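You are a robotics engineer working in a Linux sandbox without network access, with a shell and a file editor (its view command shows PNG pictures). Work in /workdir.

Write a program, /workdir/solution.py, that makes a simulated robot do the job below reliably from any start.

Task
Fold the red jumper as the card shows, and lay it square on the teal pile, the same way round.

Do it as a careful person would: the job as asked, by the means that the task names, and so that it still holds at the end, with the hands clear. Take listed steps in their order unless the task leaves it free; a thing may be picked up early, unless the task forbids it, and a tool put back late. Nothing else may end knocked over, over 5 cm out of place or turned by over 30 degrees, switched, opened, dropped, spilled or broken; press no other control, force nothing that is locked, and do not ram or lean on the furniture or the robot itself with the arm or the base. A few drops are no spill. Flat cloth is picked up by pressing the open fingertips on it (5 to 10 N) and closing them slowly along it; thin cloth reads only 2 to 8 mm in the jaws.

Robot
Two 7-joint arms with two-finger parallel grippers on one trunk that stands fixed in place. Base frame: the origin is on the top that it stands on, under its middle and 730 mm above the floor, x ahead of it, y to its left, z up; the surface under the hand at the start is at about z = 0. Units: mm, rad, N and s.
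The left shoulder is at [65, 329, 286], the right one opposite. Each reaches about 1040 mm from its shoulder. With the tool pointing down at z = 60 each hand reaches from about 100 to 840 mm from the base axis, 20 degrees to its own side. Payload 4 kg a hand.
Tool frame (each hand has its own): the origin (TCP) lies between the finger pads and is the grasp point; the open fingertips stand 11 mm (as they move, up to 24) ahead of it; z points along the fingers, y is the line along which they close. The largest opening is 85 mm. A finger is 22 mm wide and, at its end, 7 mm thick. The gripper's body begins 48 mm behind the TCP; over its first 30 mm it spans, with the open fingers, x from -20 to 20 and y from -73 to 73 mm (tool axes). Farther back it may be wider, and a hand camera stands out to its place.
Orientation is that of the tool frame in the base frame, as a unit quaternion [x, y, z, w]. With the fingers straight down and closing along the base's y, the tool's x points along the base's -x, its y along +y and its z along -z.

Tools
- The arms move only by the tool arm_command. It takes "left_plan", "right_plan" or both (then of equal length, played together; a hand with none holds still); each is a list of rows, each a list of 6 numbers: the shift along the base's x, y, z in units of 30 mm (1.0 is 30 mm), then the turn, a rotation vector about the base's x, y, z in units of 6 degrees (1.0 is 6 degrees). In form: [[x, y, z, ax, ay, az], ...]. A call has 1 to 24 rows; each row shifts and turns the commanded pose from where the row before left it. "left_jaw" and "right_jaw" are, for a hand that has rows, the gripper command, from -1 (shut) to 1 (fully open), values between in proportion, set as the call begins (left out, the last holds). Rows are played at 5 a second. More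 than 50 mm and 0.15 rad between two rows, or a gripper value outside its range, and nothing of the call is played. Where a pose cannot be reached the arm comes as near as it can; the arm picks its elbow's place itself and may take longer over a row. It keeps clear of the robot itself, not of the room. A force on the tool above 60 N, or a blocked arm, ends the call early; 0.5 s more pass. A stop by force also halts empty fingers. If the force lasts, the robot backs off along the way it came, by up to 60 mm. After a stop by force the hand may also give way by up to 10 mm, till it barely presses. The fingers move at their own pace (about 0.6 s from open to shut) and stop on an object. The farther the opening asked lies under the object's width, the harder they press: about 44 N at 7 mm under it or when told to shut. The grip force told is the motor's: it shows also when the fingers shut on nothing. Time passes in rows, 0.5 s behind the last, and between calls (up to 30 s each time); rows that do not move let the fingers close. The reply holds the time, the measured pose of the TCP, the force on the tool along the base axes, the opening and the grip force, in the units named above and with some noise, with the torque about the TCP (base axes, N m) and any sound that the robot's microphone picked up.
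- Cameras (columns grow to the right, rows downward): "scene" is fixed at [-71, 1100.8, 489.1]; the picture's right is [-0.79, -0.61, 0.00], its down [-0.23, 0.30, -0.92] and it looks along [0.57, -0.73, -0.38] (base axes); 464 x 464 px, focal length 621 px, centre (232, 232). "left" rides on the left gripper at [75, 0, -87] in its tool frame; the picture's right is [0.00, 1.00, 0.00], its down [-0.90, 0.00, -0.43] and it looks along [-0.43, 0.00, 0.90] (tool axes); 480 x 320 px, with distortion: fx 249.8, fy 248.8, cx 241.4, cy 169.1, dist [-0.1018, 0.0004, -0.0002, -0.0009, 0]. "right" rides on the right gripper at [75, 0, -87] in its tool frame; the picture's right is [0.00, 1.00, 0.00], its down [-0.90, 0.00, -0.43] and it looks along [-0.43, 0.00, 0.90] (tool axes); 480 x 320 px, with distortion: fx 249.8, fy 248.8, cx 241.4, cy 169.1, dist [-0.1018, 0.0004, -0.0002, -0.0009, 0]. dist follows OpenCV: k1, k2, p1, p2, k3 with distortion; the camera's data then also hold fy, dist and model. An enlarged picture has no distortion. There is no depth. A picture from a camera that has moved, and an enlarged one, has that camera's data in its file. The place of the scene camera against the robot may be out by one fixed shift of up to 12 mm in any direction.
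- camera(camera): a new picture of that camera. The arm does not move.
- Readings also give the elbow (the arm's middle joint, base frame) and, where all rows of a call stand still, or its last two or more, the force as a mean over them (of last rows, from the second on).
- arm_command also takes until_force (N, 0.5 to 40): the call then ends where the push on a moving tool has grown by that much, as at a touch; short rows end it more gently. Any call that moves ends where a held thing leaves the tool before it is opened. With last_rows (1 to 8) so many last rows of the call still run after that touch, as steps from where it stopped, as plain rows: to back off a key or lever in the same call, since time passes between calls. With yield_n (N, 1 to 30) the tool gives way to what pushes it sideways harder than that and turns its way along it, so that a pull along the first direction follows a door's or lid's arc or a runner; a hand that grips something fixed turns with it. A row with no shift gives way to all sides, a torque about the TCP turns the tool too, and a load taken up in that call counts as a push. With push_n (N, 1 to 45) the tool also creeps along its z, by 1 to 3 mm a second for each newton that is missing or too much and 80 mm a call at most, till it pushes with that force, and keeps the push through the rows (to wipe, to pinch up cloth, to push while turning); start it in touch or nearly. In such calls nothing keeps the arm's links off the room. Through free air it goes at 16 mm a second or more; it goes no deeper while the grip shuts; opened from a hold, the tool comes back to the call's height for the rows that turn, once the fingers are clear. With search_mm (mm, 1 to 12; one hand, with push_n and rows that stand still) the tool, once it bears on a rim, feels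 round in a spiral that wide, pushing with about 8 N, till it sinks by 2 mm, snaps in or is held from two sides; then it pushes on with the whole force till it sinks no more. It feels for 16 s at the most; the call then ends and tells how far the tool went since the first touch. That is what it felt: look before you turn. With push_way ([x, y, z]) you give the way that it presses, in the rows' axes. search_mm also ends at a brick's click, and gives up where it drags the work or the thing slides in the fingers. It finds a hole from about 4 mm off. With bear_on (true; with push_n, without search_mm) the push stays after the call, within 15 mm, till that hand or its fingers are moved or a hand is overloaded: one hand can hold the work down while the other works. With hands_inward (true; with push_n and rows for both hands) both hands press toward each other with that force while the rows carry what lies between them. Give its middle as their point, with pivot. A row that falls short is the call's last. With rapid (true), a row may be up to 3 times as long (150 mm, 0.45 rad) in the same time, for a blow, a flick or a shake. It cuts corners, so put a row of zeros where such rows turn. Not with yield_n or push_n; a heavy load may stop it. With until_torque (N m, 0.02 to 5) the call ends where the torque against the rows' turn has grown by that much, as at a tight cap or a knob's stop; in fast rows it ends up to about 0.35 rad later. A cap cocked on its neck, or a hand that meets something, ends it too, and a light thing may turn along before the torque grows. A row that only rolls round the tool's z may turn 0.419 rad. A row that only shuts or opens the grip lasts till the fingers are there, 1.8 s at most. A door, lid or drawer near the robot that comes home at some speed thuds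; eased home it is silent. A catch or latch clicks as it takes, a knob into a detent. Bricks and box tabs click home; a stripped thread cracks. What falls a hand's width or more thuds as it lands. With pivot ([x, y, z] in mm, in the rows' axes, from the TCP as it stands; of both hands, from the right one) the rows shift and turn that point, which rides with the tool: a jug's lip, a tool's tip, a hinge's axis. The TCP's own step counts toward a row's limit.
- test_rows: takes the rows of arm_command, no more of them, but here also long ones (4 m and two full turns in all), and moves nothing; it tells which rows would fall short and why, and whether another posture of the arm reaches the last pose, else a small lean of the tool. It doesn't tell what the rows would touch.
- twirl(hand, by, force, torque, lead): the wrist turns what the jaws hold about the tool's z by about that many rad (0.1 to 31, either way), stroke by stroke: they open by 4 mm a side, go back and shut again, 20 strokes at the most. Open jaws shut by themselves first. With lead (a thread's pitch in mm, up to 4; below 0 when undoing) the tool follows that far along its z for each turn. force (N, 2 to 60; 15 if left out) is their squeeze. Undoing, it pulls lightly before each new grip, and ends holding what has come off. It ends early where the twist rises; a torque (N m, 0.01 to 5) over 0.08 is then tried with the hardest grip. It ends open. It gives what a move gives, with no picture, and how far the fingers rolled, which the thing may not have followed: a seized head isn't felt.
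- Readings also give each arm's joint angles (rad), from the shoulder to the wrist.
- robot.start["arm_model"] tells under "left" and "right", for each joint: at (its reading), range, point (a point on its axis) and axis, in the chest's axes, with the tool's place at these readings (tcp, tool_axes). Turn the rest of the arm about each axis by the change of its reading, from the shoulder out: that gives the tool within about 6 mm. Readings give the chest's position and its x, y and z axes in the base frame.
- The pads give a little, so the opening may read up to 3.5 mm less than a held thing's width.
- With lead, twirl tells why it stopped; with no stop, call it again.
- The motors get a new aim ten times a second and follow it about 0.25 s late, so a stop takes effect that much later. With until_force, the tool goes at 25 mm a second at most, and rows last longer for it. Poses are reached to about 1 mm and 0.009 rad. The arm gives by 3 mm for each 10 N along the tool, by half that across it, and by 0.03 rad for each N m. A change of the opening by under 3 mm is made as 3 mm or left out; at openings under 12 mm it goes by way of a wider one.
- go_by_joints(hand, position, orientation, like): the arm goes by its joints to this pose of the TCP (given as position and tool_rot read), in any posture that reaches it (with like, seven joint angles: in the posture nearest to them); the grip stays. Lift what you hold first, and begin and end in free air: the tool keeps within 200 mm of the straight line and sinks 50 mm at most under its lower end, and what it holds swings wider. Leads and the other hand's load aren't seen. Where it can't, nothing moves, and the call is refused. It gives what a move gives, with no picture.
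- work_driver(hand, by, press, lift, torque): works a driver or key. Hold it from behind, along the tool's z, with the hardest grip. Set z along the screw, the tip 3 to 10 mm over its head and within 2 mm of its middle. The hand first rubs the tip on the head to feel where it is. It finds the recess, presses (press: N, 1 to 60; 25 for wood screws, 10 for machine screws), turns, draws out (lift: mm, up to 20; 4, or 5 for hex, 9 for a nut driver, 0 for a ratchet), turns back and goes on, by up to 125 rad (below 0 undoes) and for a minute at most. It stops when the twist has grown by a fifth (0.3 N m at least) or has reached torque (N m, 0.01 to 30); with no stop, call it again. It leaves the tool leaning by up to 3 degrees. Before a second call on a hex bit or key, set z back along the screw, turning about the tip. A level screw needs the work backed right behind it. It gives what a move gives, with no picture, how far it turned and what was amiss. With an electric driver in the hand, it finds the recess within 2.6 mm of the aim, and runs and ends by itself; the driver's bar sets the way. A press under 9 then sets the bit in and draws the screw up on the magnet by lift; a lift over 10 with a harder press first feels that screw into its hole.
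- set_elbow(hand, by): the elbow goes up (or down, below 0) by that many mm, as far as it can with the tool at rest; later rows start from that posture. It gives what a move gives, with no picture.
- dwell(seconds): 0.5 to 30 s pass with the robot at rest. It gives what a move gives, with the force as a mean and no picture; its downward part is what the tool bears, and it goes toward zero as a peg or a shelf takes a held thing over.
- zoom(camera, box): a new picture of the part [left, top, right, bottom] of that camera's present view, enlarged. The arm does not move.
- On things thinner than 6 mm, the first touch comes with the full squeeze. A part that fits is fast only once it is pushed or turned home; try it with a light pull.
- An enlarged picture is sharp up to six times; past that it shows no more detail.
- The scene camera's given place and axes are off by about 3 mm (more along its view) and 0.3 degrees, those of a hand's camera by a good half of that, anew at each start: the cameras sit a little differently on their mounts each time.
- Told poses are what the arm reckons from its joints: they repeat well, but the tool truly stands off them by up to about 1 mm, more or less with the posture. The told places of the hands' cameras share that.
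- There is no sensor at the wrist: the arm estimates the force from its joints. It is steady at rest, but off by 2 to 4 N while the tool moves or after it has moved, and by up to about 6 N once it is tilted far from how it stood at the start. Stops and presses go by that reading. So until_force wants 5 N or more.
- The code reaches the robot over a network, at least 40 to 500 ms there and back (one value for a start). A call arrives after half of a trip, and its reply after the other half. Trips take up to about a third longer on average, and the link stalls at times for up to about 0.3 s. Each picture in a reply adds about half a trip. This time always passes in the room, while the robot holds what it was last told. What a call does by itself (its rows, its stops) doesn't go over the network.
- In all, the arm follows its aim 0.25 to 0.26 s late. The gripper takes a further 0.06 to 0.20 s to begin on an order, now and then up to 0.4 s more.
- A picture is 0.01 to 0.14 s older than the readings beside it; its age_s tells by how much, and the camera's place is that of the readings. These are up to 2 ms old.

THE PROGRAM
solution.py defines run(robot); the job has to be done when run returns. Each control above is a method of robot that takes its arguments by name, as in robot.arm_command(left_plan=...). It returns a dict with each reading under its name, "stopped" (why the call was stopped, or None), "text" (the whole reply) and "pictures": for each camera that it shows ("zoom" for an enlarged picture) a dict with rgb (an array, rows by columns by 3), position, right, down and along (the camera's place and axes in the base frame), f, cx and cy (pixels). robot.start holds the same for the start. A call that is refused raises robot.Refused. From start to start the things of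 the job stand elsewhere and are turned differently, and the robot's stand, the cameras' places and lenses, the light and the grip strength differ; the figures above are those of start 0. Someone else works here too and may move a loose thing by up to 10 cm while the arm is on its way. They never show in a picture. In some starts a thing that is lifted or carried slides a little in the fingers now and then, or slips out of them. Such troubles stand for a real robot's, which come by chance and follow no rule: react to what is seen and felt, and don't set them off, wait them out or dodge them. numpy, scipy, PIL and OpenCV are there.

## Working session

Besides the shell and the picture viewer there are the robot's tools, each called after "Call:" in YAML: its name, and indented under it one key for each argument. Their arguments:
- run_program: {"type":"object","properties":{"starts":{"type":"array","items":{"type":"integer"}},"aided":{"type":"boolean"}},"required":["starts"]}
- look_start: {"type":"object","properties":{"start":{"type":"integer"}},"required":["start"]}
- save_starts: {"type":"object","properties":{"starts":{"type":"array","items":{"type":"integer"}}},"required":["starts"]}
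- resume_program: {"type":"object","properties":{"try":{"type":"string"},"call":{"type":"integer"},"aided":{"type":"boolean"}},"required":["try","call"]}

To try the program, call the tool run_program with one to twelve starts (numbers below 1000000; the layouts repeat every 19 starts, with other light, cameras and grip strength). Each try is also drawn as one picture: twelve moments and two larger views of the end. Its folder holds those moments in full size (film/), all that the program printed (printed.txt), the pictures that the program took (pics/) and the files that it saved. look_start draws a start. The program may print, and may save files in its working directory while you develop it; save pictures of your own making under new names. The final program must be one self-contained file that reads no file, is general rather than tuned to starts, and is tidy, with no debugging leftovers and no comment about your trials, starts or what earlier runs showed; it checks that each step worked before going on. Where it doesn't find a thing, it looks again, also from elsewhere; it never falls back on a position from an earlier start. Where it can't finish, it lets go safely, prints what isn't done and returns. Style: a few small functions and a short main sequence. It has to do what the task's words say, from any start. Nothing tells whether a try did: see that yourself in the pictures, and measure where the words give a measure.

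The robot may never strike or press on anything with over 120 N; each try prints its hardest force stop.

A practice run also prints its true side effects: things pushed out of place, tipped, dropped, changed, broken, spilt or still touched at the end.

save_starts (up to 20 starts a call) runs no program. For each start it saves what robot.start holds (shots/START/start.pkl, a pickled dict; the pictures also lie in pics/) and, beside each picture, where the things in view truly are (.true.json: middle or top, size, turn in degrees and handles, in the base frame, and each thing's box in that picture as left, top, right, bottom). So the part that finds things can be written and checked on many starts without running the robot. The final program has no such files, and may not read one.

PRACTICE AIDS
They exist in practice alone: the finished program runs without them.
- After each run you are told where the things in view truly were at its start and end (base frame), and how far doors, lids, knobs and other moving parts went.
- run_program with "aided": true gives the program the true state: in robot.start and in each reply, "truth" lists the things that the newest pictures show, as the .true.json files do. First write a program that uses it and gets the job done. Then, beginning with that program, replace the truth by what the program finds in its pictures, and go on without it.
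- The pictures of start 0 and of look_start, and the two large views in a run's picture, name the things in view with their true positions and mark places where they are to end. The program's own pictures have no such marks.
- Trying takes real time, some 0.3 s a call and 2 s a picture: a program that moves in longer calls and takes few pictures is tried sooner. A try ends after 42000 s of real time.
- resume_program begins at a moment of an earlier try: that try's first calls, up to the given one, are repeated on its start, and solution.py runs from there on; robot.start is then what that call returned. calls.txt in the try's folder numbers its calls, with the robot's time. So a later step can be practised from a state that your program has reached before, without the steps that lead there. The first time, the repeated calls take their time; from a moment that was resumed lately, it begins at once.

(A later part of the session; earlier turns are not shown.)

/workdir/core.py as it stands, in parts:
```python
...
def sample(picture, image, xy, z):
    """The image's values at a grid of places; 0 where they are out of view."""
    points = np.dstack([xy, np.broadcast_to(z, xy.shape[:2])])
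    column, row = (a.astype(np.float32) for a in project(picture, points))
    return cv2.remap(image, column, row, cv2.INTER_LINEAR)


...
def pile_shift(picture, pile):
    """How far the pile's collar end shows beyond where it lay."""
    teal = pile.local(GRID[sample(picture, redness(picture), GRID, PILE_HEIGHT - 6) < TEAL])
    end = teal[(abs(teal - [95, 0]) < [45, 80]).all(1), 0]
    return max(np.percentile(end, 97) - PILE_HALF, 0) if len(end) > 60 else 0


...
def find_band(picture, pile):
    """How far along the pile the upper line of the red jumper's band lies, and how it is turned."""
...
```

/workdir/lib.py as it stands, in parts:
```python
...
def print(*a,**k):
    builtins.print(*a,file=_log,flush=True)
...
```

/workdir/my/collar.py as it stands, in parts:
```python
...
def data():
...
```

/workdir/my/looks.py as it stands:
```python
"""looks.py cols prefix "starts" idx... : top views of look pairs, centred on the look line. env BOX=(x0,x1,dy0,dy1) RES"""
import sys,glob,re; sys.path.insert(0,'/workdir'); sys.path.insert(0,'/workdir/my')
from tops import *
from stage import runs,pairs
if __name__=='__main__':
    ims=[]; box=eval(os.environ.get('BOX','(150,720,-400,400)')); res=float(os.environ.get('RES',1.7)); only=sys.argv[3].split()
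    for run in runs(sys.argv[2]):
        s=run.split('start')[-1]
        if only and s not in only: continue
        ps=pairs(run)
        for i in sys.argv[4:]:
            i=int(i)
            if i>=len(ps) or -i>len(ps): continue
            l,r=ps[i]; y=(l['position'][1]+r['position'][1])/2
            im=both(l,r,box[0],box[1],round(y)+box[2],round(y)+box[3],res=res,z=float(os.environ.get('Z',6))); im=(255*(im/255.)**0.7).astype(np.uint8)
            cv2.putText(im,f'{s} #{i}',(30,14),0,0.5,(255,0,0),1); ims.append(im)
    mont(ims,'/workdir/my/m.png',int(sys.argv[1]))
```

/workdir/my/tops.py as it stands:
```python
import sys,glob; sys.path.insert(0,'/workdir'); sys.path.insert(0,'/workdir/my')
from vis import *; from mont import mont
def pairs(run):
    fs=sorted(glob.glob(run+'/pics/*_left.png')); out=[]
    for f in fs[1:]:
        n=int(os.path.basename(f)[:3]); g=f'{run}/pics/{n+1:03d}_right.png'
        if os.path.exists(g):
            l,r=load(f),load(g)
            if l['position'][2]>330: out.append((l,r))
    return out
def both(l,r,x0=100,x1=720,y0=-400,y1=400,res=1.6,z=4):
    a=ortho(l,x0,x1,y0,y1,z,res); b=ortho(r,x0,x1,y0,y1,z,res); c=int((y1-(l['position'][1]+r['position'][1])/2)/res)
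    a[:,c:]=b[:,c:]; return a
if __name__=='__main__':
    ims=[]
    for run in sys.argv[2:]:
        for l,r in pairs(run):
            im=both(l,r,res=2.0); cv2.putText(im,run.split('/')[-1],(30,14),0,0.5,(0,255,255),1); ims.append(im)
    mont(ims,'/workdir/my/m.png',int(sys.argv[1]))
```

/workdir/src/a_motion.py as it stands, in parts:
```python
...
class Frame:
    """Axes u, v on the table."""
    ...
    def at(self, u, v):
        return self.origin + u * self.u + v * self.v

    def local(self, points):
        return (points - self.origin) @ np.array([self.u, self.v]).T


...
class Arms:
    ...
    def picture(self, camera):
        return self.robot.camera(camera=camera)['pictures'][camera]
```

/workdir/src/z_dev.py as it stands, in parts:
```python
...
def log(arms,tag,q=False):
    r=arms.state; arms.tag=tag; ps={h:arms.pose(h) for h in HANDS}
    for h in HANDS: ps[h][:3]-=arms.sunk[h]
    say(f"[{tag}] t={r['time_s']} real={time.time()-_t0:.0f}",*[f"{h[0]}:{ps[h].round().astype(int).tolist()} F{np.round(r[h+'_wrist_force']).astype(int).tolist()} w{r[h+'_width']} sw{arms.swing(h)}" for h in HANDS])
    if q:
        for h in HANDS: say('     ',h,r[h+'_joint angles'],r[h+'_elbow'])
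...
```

View /workdir/my/m.png

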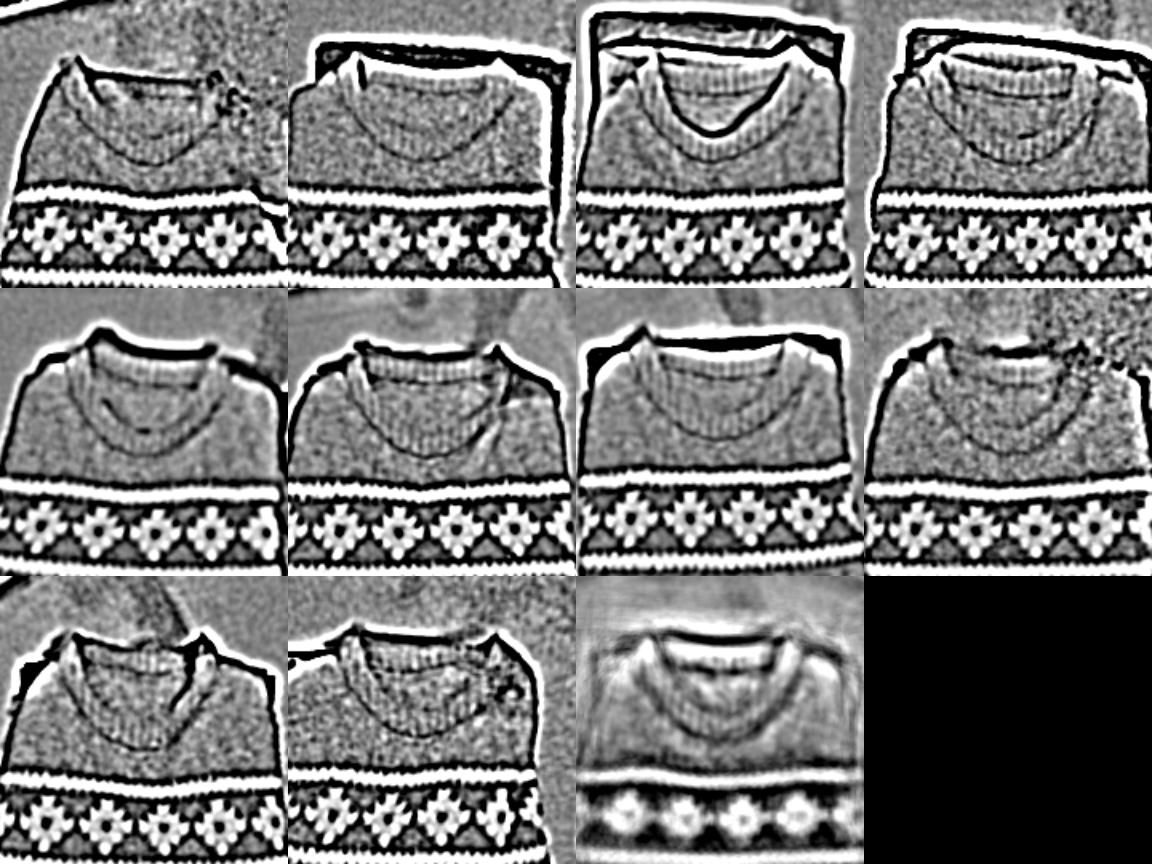

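```bash
cd /workdir; cat > my/collar3.py <<'E'
from collar import *
def find_collar(picture, pile, line, skew, K=0.016):
    light = np.log(picture['rgb'][..., 0].astype(np.float32) + 8)
    seams = np.clip(cv2.GaussianBlur(light, (0, 0), 2) - cv2.GaussianBlur(light, (0, 0), 0.7), -0.03, 0.03)
    band = c.Frame(pile.at(line, 0), pile.angle + skew)
    u, v = np.meshgrid(np.arange(14., 34), np.arange(-48., 49))
    score = sum(c.sample(picture, seams, band.at(u[..., None] + K * t * t, v[..., None] + t), 70) for t in range(-40, 41, 2))
    i=score.argmax()
    return pile.local(band.at(u.flat[i] + 40, v.flat[i]))[1], u.flat[i], score.max()/41*1000
D=data(); errs=[]
for name,i,p,pile,neck,r in D:
    line,skew=c.find_band(p,pile); v,u,s=find_collar(p,pile,line,skew)
    errs.append((i,v-neck[1],u,s))
    if abs(v-neck[1])>6: print(name,i,'neck',neck,'found',round(v),u,round(s),'line',round(line),round(skew))
e=np.array(errs)
for m in (e[:,0]==0,e[:,0]>0): print(m.sum(),e[m].mean(0).round(1),e[m].std(0).round(1),e[m].min(0).round(1),e[m].max(0).round(1))
print([ (n[-3:],neck[1]) for n,i,p,pile,neck,r in D if i==0])
E
cd my; python3 collar3.py
```

```text
029_start495 1 neck [71.5, -10.1] found -3 19.0 20 line -3 5
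029_start495 2 neck [76.5, -10.1] found -2 18.0 23 line 4 6
029_start495 3 neck [77.1, -9.3] found -3 18.0 23 line 3 5
029_start496 1 neck [65.3, 12.5] found 4 17.0 25 line -12 8
029_start496 2 neck [82.3, 11.4] found 5 16.0 20 line 5 4
029_start500 0 neck [54.2, -5.6] found 7 21.0 13 line -28 4
029_start522 0 neck [57.9, -20.9] found -3 31.0 15 line -10 9
029_start522 1 neck [67.7, -22.5] found -11 31.0 16 line -6 6
029_start522 2 neck [73.1, -20.3] found -8 16.0 18 line 1 5
029_start522 3 neck [74.1, -20.5] found -7 16.0 22 line 1 4
029_start522 4 neck [75.1, -20.6] found -8 16.0 21 line 1 4
029_start527 0 neck [40.9, -15.9] found -3 16.0 17 line -41 -2
030_start537 1 neck [44.2, -17.3] found -7 17.0 21 line -31 -1
030_start537 2 neck [74.0, -11.1] found -4 14.0 23 line 2 2
030_start537 3 neck [76.3, -10.8] found -4 14.0 23 line 4 2
030_start537 4 neck [73.7, -12.0] found -5 15.0 21 line 1 1
030_start541 0 neck [43.0, 5.1] found 15 18.0 14 line -14 18
030_start552 0 neck [55.1, 4.3] found 17 14.0 21 line -17 15
030_start563 0 neck [50.9, -4.6] found 2 17.0 20 line -32 0
030_start564 0 neck [45.4, -6.4] found 3 15.0 18 line -32 5
030_start568 0 neck [48.0, -20.9] found -12 17.0 12 line -29 1
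030_start568 1 neck [56.7, -27.9] found -17 19.0 17 line -25 0
030_start568 2 neck [81.9, -25.0] found -17 18.0 24 line 4 1
030_start568 3 neck [81.9, -25.0] found -16 18.0 21 line 5 1
030_start568 4 neck [81.9, -25.0] found -17 19.0 22 line 3 1
031_start571 0 neck [55.9, -4.6] found 5 14.0 22 line -19 9
031_start579 0 neck [54.0, 0.8] found 9 17.0 20 line -27 0
031_start580 0 neck [50.0, -10.0] found 3 19.0 17 line -35 0
031_start580 2 neck [83.8, -6.2] found 7 20.0 15 line 4 -2
031_start580 4 neck [85.6, -5.2] found 10 21.0 14 line 2 -1
031_start602 0 neck [51.3, 1.7] found 10 16.0 20 line -26 11
034_start876 1 neck [99.2, 33.7] found 27 18.0 23 line 24 10
034_start876 2 neck [97.4, 32.8] found 25 17.0 22 line 18 8
034_start880 0 neck [55.2, -0.5] found 6 17.0 23 line -23 4
034_start885 0 neck [46.3, -10.4] found -3 18.0 12 line -30 3
034_start889 1 neck [63.7, 11.1] found 5 17.0 24 line -16 5
034_start907 0 neck [63.5, -9.0] found 1 18.0 23 line -20 -3
034_start909 1 neck [88.1, -26.1] found -18 19.0 22 line 9 -1
034_start909 2 neck [86.1, -27.0] found -18 19.0 19 line 7 -2
38 [ 0.   4.5 17.4 19.6] [0.  5.6 3.  3.8] [ 0.  -4.9 14.  11.8] [ 0.  17.5 31.  25.4]
122 [ 2.2  1.  17.3 21.9] [1.  4.8 2.  2.7] [ 1.  -8.4 14.  13.8] [ 4.  14.8 31.  27. ]
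[('495', -12.7), ('496', 13.7), ('500', -5.6), ('502', -7.3), ('503', -10.1), ('504', -2.3), ('513', 6.8), ('515', 13.3), ('518', 3.5), ('522', -20.9), ('527', -15.9), ('533', 0.4), ('537', -8.9), ('541', 5.1), ('552', 4.3), ('563', -4.6), ('564', -6.4), ('568', -20.9), ('570', -4.3), ('571', -4.6), ('575', 2.0), ('579', 0.8), ('580', -10.0), ('584', -0.4), ('587', 10.0), ('599', -4.8), ('602', 1.7), ('603', 1.4), ('876', 16.4), ('880', -0.5), ('885', -10.4), ('889', 10.8), ('892', 15.2), ('896', -9.0), ('901', -7.8), ('905', 1.4), ('907', -9.0), ('909', -11.3)]
```

```bash
cd /workdir; cat > my/collar4.py <<'E'
from collar import *
def find_collar(picture, pile, line, K=0.016,T=40):
    light = np.log(picture['rgb'][..., 0].astype(np.float32) + 8)
    seams = np.clip(cv2.GaussianBlur(light, (0, 0), 2) - cv2.GaussianBlur(light, (0, 0), 0.7), -0.03, 0.03)
    u, v = np.meshgrid(line + np.arange(12., 28), np.arange(-48., 49))
    score = sum(c.sample(picture, seams, pile.at(u[..., None] + K * t * t, v[..., None] + t), 70) for t in range(-T, T+1, 2))
    i=score.argmax()
    return v.flat[i], u.flat[i]-line, score.max()/41*1000
D=data(); B=[c.find_band(p,pile) for name,i,p,pile,neck,r in D]
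for K,T in ((0.016,40),(0.018,44),(0.014,40),(0.016,48),(0.018,50)):
    e=np.array([(i,neck[1],*find_collar(p,pile,b[0],K,T),b[1]) for (name,i,p,pile,neck,r),b in zip(D,B)]); e=e[e[:,0]>0]
    A=np.c_[e[:,2],e[:,5],np.ones(len(e))]; w=np.linalg.lstsq(A,e[:,1],rcond=None)[0]; res=e[:,1]-A@w
    print(K,T,w.round(2),res.std().round(1),abs(res).max().round(1),e[:,4].mean().round(1),e[:,4].min().round(1),e[:,3].mean().round(1))
E
cd my; python3 collar4.py
```

```text
0.016 40 [ 1.36 -0.06 -1.3 ] 3.9 14.5 21.8 13.5 17.1
0.018 44 [ 1.31 -0.04 -1.17] 4.5 16.4 20.9 13.8 16.5
0.014 40 [ 1.31 -0.11 -0.98] 4.2 13.1 21.0 12.7 17.5
0.016 48 [ 1.37 -0.21 -0.84] 3.6 9.5 24.0 14.6 16.9
0.018 50 [ 1.35 -0.15 -0.4 ] 3.9 10.3 21.7 13.7 16.5
```

```bash
cd /workdir; cat > my/draws.py <<'E'
import sys,glob,re; sys.path.insert(0,'/workdir'); sys.path.insert(0,'/workdir/my')
from collar import *
D=data(); by={}
for name,i,p,pile,neck,r in D: by.setdefault(name,[]).append((c.pile_shift(p,pile),neck,r,c.find_band(p,pile)[0]))
for name,L in by.items():
    t=open('/workdir/runs/'+name+'/log.txt').read(); z=re.search(r"'draw_z': ([\d.]+)",t); z=z.group(1) if z else '?'
    P=re.findall(r'\[press\].*?l:\[(\S+), (\S+), (\S+), .*?F\[(\S+), (\S+), (\S+)\]',t); Q=re.findall(r'\[drew\].*?l:\[(\S+), (\S+), (\S+), .*?F\[(\S+), (\S+), (\S+)\]',t)
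    for j,(p,q) in enumerate(zip(P,Q)):
        p,q=np.array(p,float),np.array(q,float); a,b=L[j+1],L[j+2] if j+2<len(L) else None
        if b is None: continue
        print(name,z,'pull %.0f'%np.hypot(*(q-p)[:2]),'z',p[2],'F',p[5],q[5],'band %.0f->%.0f (%.0f)'%(a[3],b[3],b[3]-a[3]),'fold',a[2][0],b[2][0],'pile %.0f->%.0f'%(a[0],b[0]),'neckz',a[2][6])
E
cd my; python3 draws.py
```

```text
029_start495 56.5 pull 16 z 48.0 F 8.0 6.0 band -3->4 (8) fold -84.0 -79.0 pile 0->0 neckz 65.0
029_start496 56.5 pull 27 z 47.0 F 13.0 6.0 band -12->5 (17) fold -96.0 -88.0 pile 1->1 neckz 56.0
029_start500 56.5 pull 12 z 46.0 F 6.0 5.0 band 2->5 (4) fold -85.0 -83.0 pile 0->0 neckz 53.0
029_start502 56.5 pull 39 z 47.0 F 8.0 5.0 band -23->5 (28) fold -101.0 -88.0 pile 1->0 neckz 55.0
029_start504 56.5 pull 30 z 48.0 F 8.0 4.0 band -15->4 (19) fold -100.0 -91.0 pile 0->0 neckz 56.0
029_start515 56.5 pull 16 z 46.0 F 8.0 4.0 band -2->1 (4) fold -92.0 -90.0 pile 2->1 neckz 56.0
029_start515 56.5 pull 10 z 46.0 F 6.0 3.0 band 1->2 (1) fold -90.0 -89.0 pile 1->1 neckz 55.0
029_start515 56.5 pull 11 z 46.0 F 7.0 7.0 band 2->1 (-1) fold -89.0 -91.0 pile 1->1 neckz 54.0
029_start518 56.5 pull 30 z 47.0 F 11.0 0.0 band -14->-4 (10) fold -94.0 -91.0 pile 1->1 neckz 53.0
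029_start518 56.5 pull 19 z 46.0 F 12.0 3.0 band -4->-1 (4) fold -91.0 -89.0 pile 1->1 neckz 57.0
029_start518 56.5 pull 15 z 47.0 F 8.0 4.0 band -1->-1 (0) fold -89.0 -93.0 pile 1->1 neckz 57.0
029_start522 56.5 pull 20 z 47.0 F 8.0 5.0 band -6->1 (7) fold -98.0 -95.0 pile 2->1 neckz 59.0
029_start522 56.5 pull 13 z 46.0 F 5.0 3.0 band 1->1 (0) fold -95.0 -95.0 pile 1->1 neckz 60.0
029_start522 56.5 pull 11 z 45.0 F 6.0 5.0 band 1->1 (0) fold -95.0 -96.0 pile 1->2 neckz 59.0
029_start527 56.5 pull 21 z 47.0 F 9.0 8.0 band -8->4 (12) fold -106.0 -100.0 pile 0->0 neckz 53.0
029_start527 56.5 pull 7 z 46.0 F 7.0 7.0 band 4->4 (0) fold -100.0 -100.0 pile 0->0 neckz 53.0
029_start527 56.5 pull 8 z 46.0 F 7.0 6.0 band 4->3 (-0) fold -100.0 -101.0 pile 0->0 neckz 53.0
030_start533 56.5 pull 19 z 46.0 F 5.0 4.0 band -5->2 (6) fold -82.0 -79.0 pile 0->0 neckz 57.0
030_start533 56.5 pull 11 z 46.0 F 8.0 6.0 band 2->4 (3) fold -79.0 -78.0 pile 0->0 neckz 58.0
030_start537 56.5 pull 48 z 48.0 F 12.0 6.0 band -31->2 (33) fold -98.0 -74.0 pile 0->13 neckz 57.0
030_start537 56.5 pull 10 z 47.0 F 9.0 6.0 band 2->4 (2) fold -74.0 -72.0 pile 13->13 neckz 57.0
030_start563 56.5 pull 22 z 46.0 F 9.0 4.0 band -9->-2 (7) fold -88.0 -84.0 pile 1->0 neckz 55.0
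030_start563 56.5 pull 15 z 46.0 F 8.0 3.0 band -2->1 (3) fold -84.0 -82.0 pile 0->0 neckz 56.0
030_start563 56.5 pull 11 z 45.0 F 7.0 4.0 band 1->-1 (-2) fold -82.0 -87.0 pile 0->0 neckz 56.0
030_start564 56.5 pull 26 z 47.0 F 7.0 3.0 band -12->3 (14) fold -92.0 -84.0 pile 0->0 neckz 58.0
030_start564 56.5 pull 10 z 47.0 F 5.0 5.0 band 3->3 (0) fold -84.0 -84.0 pile 0->0 neckz 58.0
030_start564 56.5 pull 9 z 46.0 F 6.0 5.0 band 3->3 (-0) fold -84.0 -86.0 pile 0->0 neckz 59.0
030_start568 56.5 pull 43 z 47.0 F 8.0 3.0 band -25->4 (29) fold -110.0 -93.0 pile 1->6 neckz 64.0
030_start568 56.5 pull 8 z 46.0 F 6.0 5.0 band 4->5 (1) fold -93.0 -93.0 pile 6->7 neckz 57.0
031_start570 56.5 pull 23 z 47.0 F 9.0 4.0 band -5->6 (12) fold -93.0 -87.0 pile 0->0 neckz 53.0
031_start570 56.5 pull 10 z 46.0 F 7.0 6.0 band 6->7 (1) fold -87.0 -86.0 pile 0->0 neckz 53.0
031_start571 56.5 pull 12 z 47.0 F 7.0 7.0 band 2->5 (2) fold -85.0 -82.0 pile 0->0 neckz 57.0
031_start571 56.5 pull 9 z 47.0 F 6.0 7.0 band 5->8 (4) fold -82.0 -80.0 pile 0->0 neckz 55.0
031_start575 56.5 pull 18 z 46.0 F 8.0 6.0 band -2->9 (11) fold -88.0 -82.0 pile 0->0 neckz 56.0
031_start579 56.5 pull 8 z 46.0 F 5.0 3.0 band 6->10 (3) fold -81.0 -80.0 pile 0->0 neckz 56.0
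031_start580 56.5 pull 54 z 47.0 F 6.0 1.0 band -32->4 (37) fold -111.0 -94.0 pile 0->0 neckz 56.0
031_start580 56.5 pull 12 z 46.0 F 1.0 2.0 band 4->4 (-0) fold -94.0 -94.0 pile 0->0 neckz 53.0
031_start580 56.5 pull 13 z 46.0 F 3.0 2.0 band 4->2 (-2) fold -94.0 -96.0 pile 0->0 neckz 53.0
031_start584 56.5 pull 50 z 47.0 F 9.0 2.0 band -29->7 (36) fold -114.0 -93.0 pile 0->10 neckz 58.0
031_start587 56.5 pull 52 z 48.0 F 8.0 3.0 band -32->6 (38) fold -107.0 -87.0 pile 0->2 neckz 58.0
031_start587 56.5 pull 9 z 46.0 F 4.0 2.0 band 6->6 (-0) fold -87.0 -87.0 pile 2->1 neckz 56.0
031_start587 56.5 pull 8 z 46.0 F 3.0 3.0 band 6->6 (-0) fold -87.0 -90.0 pile 1->1 neckz 55.0
031_start599 56.5 pull 60 z 46.0 F 7.0 3.0 band -37->8 (45) fold -111.0 -79.0 pile 0->21 neckz 60.0
031_start602 56.5 pull 39 z 48.0 F 11.0 6.0 band -20->2 (22) fold -101.0 -89.0 pile 0->0 neckz 55.0
031_start602 56.5 pull 14 z 46.0 F 8.0 6.0 band 2->5 (3) fold -89.0 -88.0 pile 0->0 neckz 55.0
031_start602 56.5 pull 10 z 46.0 F 5.0 6.0 band 5->3 (-2) fold -88.0 -90.0 pile 0->0 neckz 53.0
031_start603 56.5 pull 21 z 46.0 F 7.0 3.0 band -4->7 (11) fold -98.0 -93.0 pile 0->1 neckz 53.0
031_start603 56.5 pull 10 z 46.0 F 6.0 4.0 band 7->9 (2) fold -93.0 -92.0 pile 1->1 neckz 53.0
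034_start880 56.5 pull 25 z 47.0 F 12.0 10.0 band -8->6 (14) fold -97.0 -90.0 pile 0->0 neckz 55.0
034_start880 56.5 pull 10 z 46.0 F 9.0 9.0 band 6->8 (2) fold -90.0 -88.0 pile 0->0 neckz 53.0
034_start885 56.5 pull 41 z 47.0 F 12.0 10.0 band -27->8 (35) fold -103.0 -77.0 pile 1->20 neckz 58.0
034_start885 56.5 pull 23 z 47.0 F 10.0 7.0 band 8->25 (17) fold -77.0 -61.0 pile 20->34 neckz 59.0
034_start885 56.5 pull 9 z 47.0 F 9.0 6.0 band 25->23 (-2) fold -61.0 -64.0 pile 34->36 neckz 57.0
034_start889 56.5 pull 36 z 47.0 F 12.0 9.0 band -16->14 (30) fold -94.0 -74.0 pile 1->0 neckz 58.0
034_start892 56.5 pull 9 z 46.0 F 8.0 6.0 band 6->9 (2) fold -81.0 -80.0 pile 0->0 neckz 53.0
034_start901 56.5 pull 19 z 47.0 F 6.0 7.0 band -2->10 (11) fold -90.0 -81.0 pile 0->0 neckz 56.0
```

```bash
cd /workdir; ls runs/034_start885; cat runs/034_start885/printed.txt | tail -5; grep -h corners runs/034_*/log.txt | grep -v own_ | tail -8; ls runs/034_start885/pics | tail -8
```

```text
calls.txt
film
film.png
log.txt
pics
printed.txt
solution.py
    corners [[-69.0, -88.0], [85.0, -70.0], [87.0, 71.0], [-78.0, 92.0]]
    corners [[-81.0, -78.0], [85.0, -70.0], [86.0, 72.0], [-81.0, 92.0]]
    corners [[-100.0, -86.0], [73.0, -80.0], [84.0, 55.0], [-92.0, 88.0]]
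    corners [[-84.0, -85.0], [82.0, -81.0], [86.0, 63.0], [-78.0, 89.0]]
    corners [[-86.0, -86.0], [82.0, -81.0], [86.0, 63.0], [-80.0, 88.0]]
    corners [[-88.0, 82.0], [-74.0, -96.0], [62.0, -75.0], [80.0, 52.0]]
    corners [[-70.0, 82.0], [-70.0, -97.0], [77.0, -90.0], [83.0, 54.0]]
    corners [[-75.0, 81.0], [-73.0, -95.0], [75.0, -90.0], [83.0, 54.0]]
182_left.json
182_left.png
194_left.json
194_left.png
196_left.json
196_left.png
197_scene.json
197_scene.png
```

```bash
cd /workdir; BOX="(200,680,-190,190)" RES=1.9 python3 my/looks.py 10 034 "876 880 885 889 892 896 901 905 907 909" -3 -2 -1; python3 - <<'E'
import cv2,numpy as np
im=cv2.imread('/workdir/my/m.png'); print(im.shape)
E
BOX="(200,680,-170,170)" RES=1.75 python3 my/looks.py 6 034 "876 880 885 889 892 896 901 905 907 909" -3 -2 -1
```

```text
(759, 2000, 3)
```

View /workdir/my/m.png

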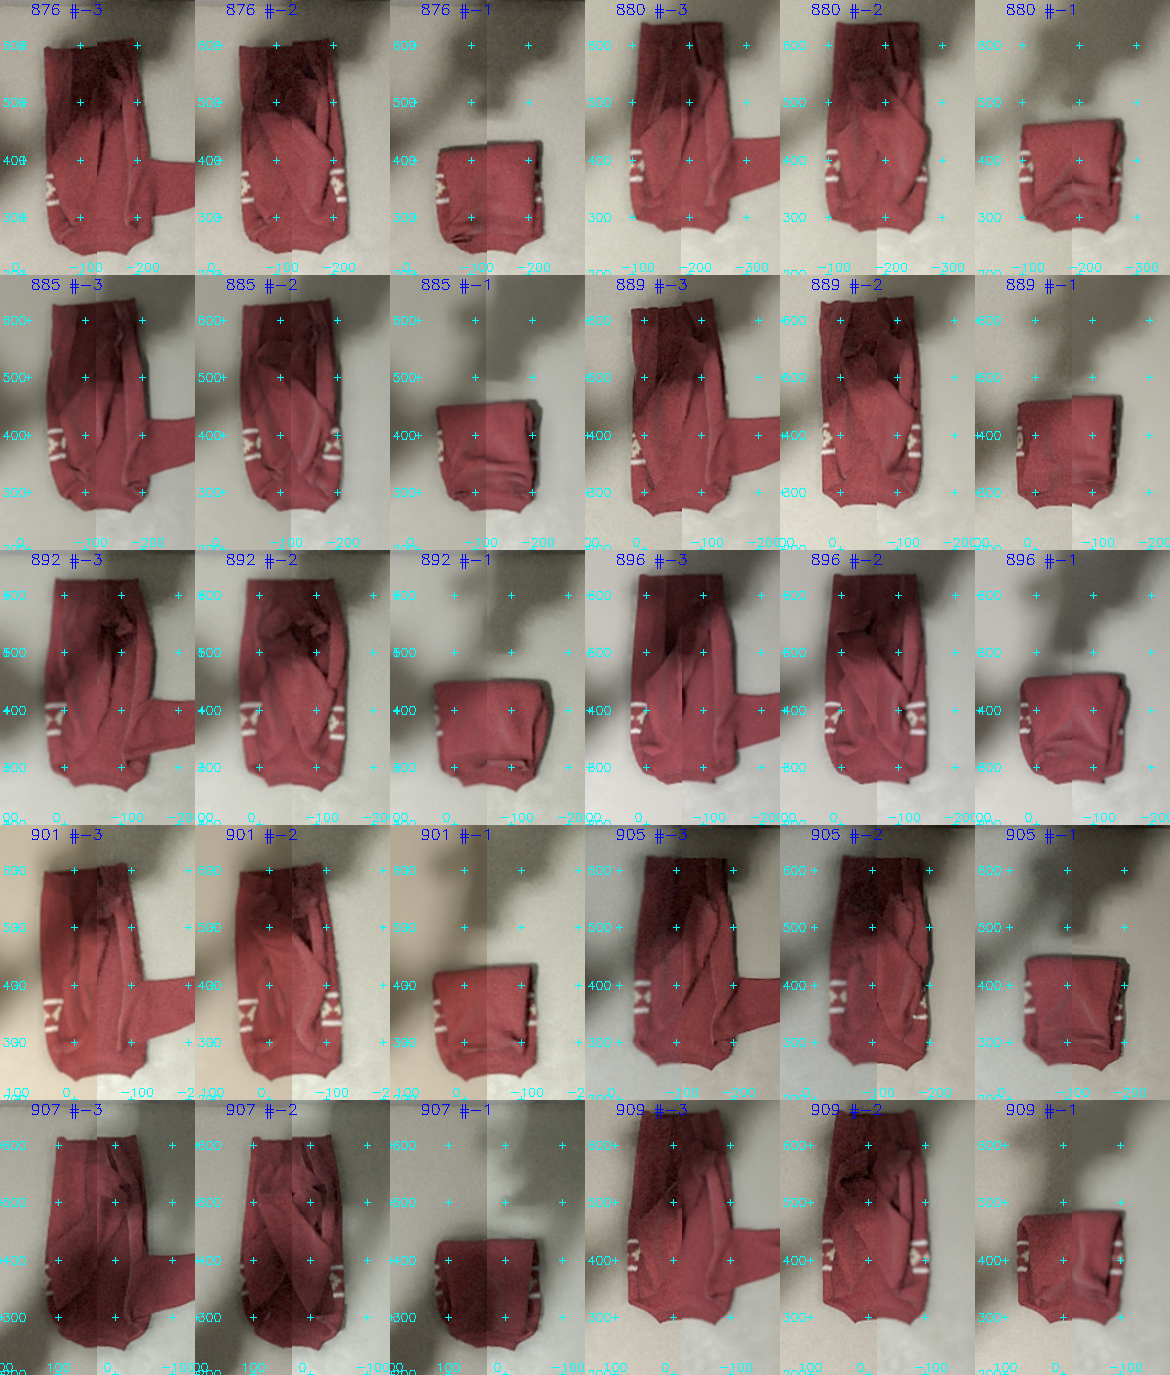

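```bash
cd /workdir; for d in runs/031_* runs/034_*; do s=${d##*start}; grep -h 'fold_side right\|lay_sleeve right' $d/log.txt | sed "s/^ */$s /" | cut -c1-150; grep -h RESULT $d/log.txt | tail -1 | cut -c1-75; done
```

```text
570 fold_side right fault -14.0 30:74/-84 55:83/-109 100:155/-224 160:286/-287 220:69/-82 280:63/-75 340:69/-67 ends -10 359
570 lay_sleeve right fault -38.0 30:70/-85 55:80/-90 100:77/-87 160:87/-88 220:70/-87 280:64/-80 340:70/-75 ends -8 363
RESULT u -89 81 v -81 91 box [-90.9 -87.8] [88.4 96.2] neck [84.2 -0.3] z53
571 fold_side right fault -14.0 30:84/-85 55:92/-88 100:280/-210 160:89/-282 220:78/-82 280:73/-76 340:74/-64 ends 2 362
571 lay_sleeve right fault -42.0 30:82/-84 55:89/-86 100:82/-83 160:82/-82 220:78/-84 280:75/-80 340:74/-73 ends 2 364
RESULT u -84 84 v -74 84 box [-88.9 -88. ] [93.1 90.8] neck [86.4  7.2] z55
575 fold_side right fault 12.0 30:80/-87 55:85/-122 100:302/-261 160:102/-263 220:92/-105 280:84/-101 340:78/-83 ends -8 363
575 fold_side right fault -11.0 30:79/-88 55:85/-93 100:302/-244 160:102/-262 220:92/-85 280:84/-78 340:78/-67 ends -6 363
575 lay_sleeve right fault -35.0 30:78/-88 55:84/-91 100:71/-72 160:91/-93 220:91/-87 280:84/-81 340:78/-68 ends -6 363
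RESULT u -85 80 v -88 86 box [-88.1 -95.5] [87.7 89.9] neck [87.7  7.8] z54
579 fold_side right fault -10.0 30:77/-90 55:90/-92 100:187/-223 160:294/-285 220:82/-84 280:75/-82 340:76/-75 ends -3 366
579 lay_sleeve right fault -36.0 30:77/-89 55:85/-91 100:90/-91 160:88/-87 220:82/-86 280:75/-84 340:77/-77 ends -3 366
RESULT u -84 85 v -73 94 box [-85.2 -77. ] [88.8 96.6] neck [89.  16.3] z53
580 fold_side right fault -10.0 30:68/-91 55:91/-90 100:281/-253 160:95/-281 220:90/-91 280:84/-76 340:77/-56 ends -7 358
580 lay_sleeve right fault -33.0 30:68/-88 55:81/-88 100:87/-66 160:93/-93 220:92/-93 280:86/-77 340:80/-58 ends -7 358
RESULT u -96 79 v -88 82 box [-96.2 -96.4] [82.1 98.4] neck [85.6 -5.2] z53
584 fold_side right fault -13.0 30:86/-85 55:97/-90 100:199/-205 160:169/-282 220:82/-83 280:80/-77 340:76/-70 ends 2 371
584 lay_sleeve right fault -40.0 30:85/-86 55:86/-89 100:81/-61 160:85/-85 220:84/-83 280:82/-78 340:77/-71 ends 2 371
RESULT u -96 78 v -81 83 box [-97.1 -84.5] [84.  86.8] neck [85.8  1.4] z53
587 fold_side right fault -4.0 30:90/-83 55:96/-91 100:189/-220 160:250/-236 220:80/-91 280:79/-86 340:79/-81 ends -3 366
587 lay_sleeve right fault -32.0 30:89/-77 55:91/-84 100:74/-65 160:85/-92 220:82/-95 280:82/-93 340:80/-84 ends -1 366
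RESULT u -90 77 v -83 81 box [-92.6 -95.4] [87.5 86.2] neck [85.  11.4] z54
599 fold_side right fault -8.0 30:84/-87 55:96/-116 100:271/-236 160:256/-292 220:85/-88 280:81/-81 340:74/-72 ends -6 363
599 lay_sleeve right fault -36.0 30:83/-85 55:87/-93 100:82/-66 160:88/-90 220:85/-90 280:82/-87 340:75/-77 ends -6 363
RESULT u -82 84 v -82 85 box [-83.8 -88.5] [92.5 96.9] neck [90.2 -5.9] z57
602 fold_side right fault -10.0 30:84/-82 55:94/-84 100:228/-236 160:83/-282 220:79/-83 280:75/-79 340:76/-75 ends -0 358
602 lay_sleeve right fault -42.0 30:69/-70 55:91/-75 100:87/-49 160:86/-82 220:88/-85 280:89/-84 340:78/-82 ends 7 367
RESULT u -90 79 v -80 82 box [-89.9 -90.7] [86.1 87. ] neck [82.3  8.5] z53
603 fold_side right fault -9.0 30:82/-91 55:95/-117 100:186/-245 160:292/-282 220:88/-87 280:73/-80 340:59/-75 ends -11 359
603 lay_sleeve right fault -35.0 30:82/-89 55:95/-91 100:102/-68 160:98/-90 220:88/-89 280:75/-85 340:61/-85 ends -11 359
RESULT u -94 83 v -88 83 box [-94.  -94.7] [89.3 89.9] neck [88.8 -1.6] z53
876 fold_side right fault -10.0 30:86/-89 55:95/-107 100:179/-238 160:285/-286 220:84/-85 280:78/-80 340:73/-74 ends -8 363
876 lay_sleeve right fault -32.0 30:69/-85 55:84/-95 100:67/-79 160:83/-92 220:84/-90 280:82/-84 340:83/-78 ends 8 377
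RESULT u -77 87 v -82 94 box [-78.9 -86.9] [95.4 96.6] neck [97.4 32.8] z49
880 fold_side right fault -20.0 30:84/-80 55:92/-88 100:176/-208 160:249/-276 220:83/-76 280:77/-70 340:71/-68 ends -4 360
880 lay_sleeve right fault -41.0 30:83/-79 55:89/-82 100:88/-78 160:87/-87 220:84/-78 280:77/-72 340:73/-70 ends -4 360
RESULT u -91 79 v -70 87 box [-93.3 -77.7] [83.1 93.8] neck [84.   5.5] z53
885 fold_side right fault -18.0 30:68/-85 55:84/-93 100:196/-219 160:192/-271 220:84/-80 280:76/-74 340:74/-71 ends -3 363
885 lay_sleeve right fault -45.0 30:67/-79 55:77/-83 100:74/-54 160:87/-78 220:88/-77 280:83/-76 340:80/-71 ends -3 361
RESULT u -64 99 v -78 78 box [-64.6 -82.2] [105.9  83. ] neck [103.3  -8.2]
889 fold_side right fault -16.0 30:92/-78 55:95/-87 100:187/-208 160:283/-280 220:79/-79 280:75/-74 340:73/-63 ends -3 366
889 lay_sleeve right fault -46.0 30:84/-63 55:94/-74 100:94/-56 160:84/-79 220:91/-81 280:88/-79 340:90/-74 ends 10 374
RESULT u -79 88 v -81 82 box [-79.2 -84.7] [91.7 86.9] neck [90.  11.5] z56
892 fold_side right fault -8.0 30:78/-85 55:86/-90 100:184/-235 160:185/-285 220:89/-90 280:81/-78 340:75/-68 ends -4 360
892 lay_sleeve right fault -33.0 30:76/-83 55:83/-87 100:75/-64 160:91/-91 220:93/-92 280:85/-90 340:79/-75 ends -4 360
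RESULT u -83 84 v -90 90 box [ -84.1 -102.9] [89.5 94.4] neck [89.4 13.3] z
896 fold_side right fault -14.0 30:77/-91 55:93/-94 100:204/-219 160:91/-268 220:86/-86 280:81/-74 340:76/-67 ends -2 358
896 lay_sleeve right fault -42.0 30:76/-84 55:86/-84 100:89/-57 160:89/-84 220:89/-82 280:84/-76 340:76/-68 ends -2 358
RESULT u -83 88 v -81 86 box [-83.  -94.9] [92.8 90.6] neck [95.2 -0.9] z50
901 fold_side right fault -13.0 30:82/-86 55:92/-94 100:187/-208 160:303/-280 220:86/-82 280:83/-77 340:75/-68 ends -5 363
901 lay_sleeve right fault -40.0 30:76/-84 55:84/-87 100:83/-55 160:88/-87 220:88/-84 280:85/-78 340:74/-70 ends -3 365
RESULT u -84 83 v -76 82 box [-84.6 -82.5] [89.4 88.9] neck [83.6 -2.9] z54
905 fold_side right fault -17.0 30:80/-86 55:88/-99 100:183/-224 160:173/-280 220:84/-83 280:75/-72 340:70/-71 ends -5 362
905 lay_sleeve right fault -42.0 30:80/-83 55:83/-86 100:71/-79 160:85/-81 220:83/-83 280:75/-74 340:69/-72 ends -5 359
RESULT u -83 84 v -79 85 box [-83.7 -87.7] [89.3 88.8] neck [86.3  3.5] z59
907 fold_side right fault -11.0 30:68/-84 55:85/-93 100:155/-210 160:251/-283 220:86/-84 280:79/-78 340:72/-68 ends -3 367
907 lay_sleeve right fault -40.0 30:67/-82 55:82/-89 100:86/-67 160:89/-86 220:86/-84 280:80/-79 340:73/-69 ends -3 367
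RESULT u -84 86 v -82 85 box [-84.8 -86.2] [91.  90.2] neck [92.9 -1.2] z55
909 fold_side right fault -11.0 30:87/-81 55:95/-91 100:221/-213 160:250/-267 220:85/-85 280:78/-78 340:69/-68 ends -3 366
909 lay_sleeve right fault -39.0 30:84/-81 55:95/-86 100:86/-58 160:93/-88 220:86/-87 280:80/-81 340:71/-72 ends -1 367
RESULT u -81 82 v -86 77 box [-81.5 -92. ] [86.9 82.6] neck [ 86.1 -27. ] z
```

```bash
cd /workdir; ls -d runs/0{28,29,30,31}_* | awk -F start '{printf "%s(L%d) ", $2, $2%19}'; echo; BOX="(90,470,-390,390)" RES=2 python3 my/looks.py 3 031 "" 0; cp my/m.png my/m1.png;  BOX="(90,470,-390,390)" RES=2 python3 my/looks.py 3 030 "" 0; python3 -c "
import cv2,numpy as np
a,b=cv2.imread('/workdir/my/m1.png'),cv2.imread('/workdir/my/m.png'); cv2.imwrite('/workdir/my/m.png',np.vstack([a,b]))"
```

```text
457(L1) 458(L2) 459(L3) 462(L6) 463(L7) 464(L8) 465(L9) 466(L10) 469(L13) 476(L1) 484(L9) 492(L17) 495(L1) 496(L2) 500(L6) 502(L8) 503(L9) 504(L10) 513(L0) 515(L2) 518(L5) 522(L9) 524(L11) 527(L14) 533(L1) 537(L5) 539(L7) 541(L9) 543(L11) 546(L14) 552(L1) 558(L7) 561(L10) 563(L12) 564(L13) 568(L17) 570(L0) 571(L1) 575(L5) 577(L7) 579(L9) 580(L10) 584(L14) 587(L17) 596(L7) 599(L10) 602(L13) 603(L14) 
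```

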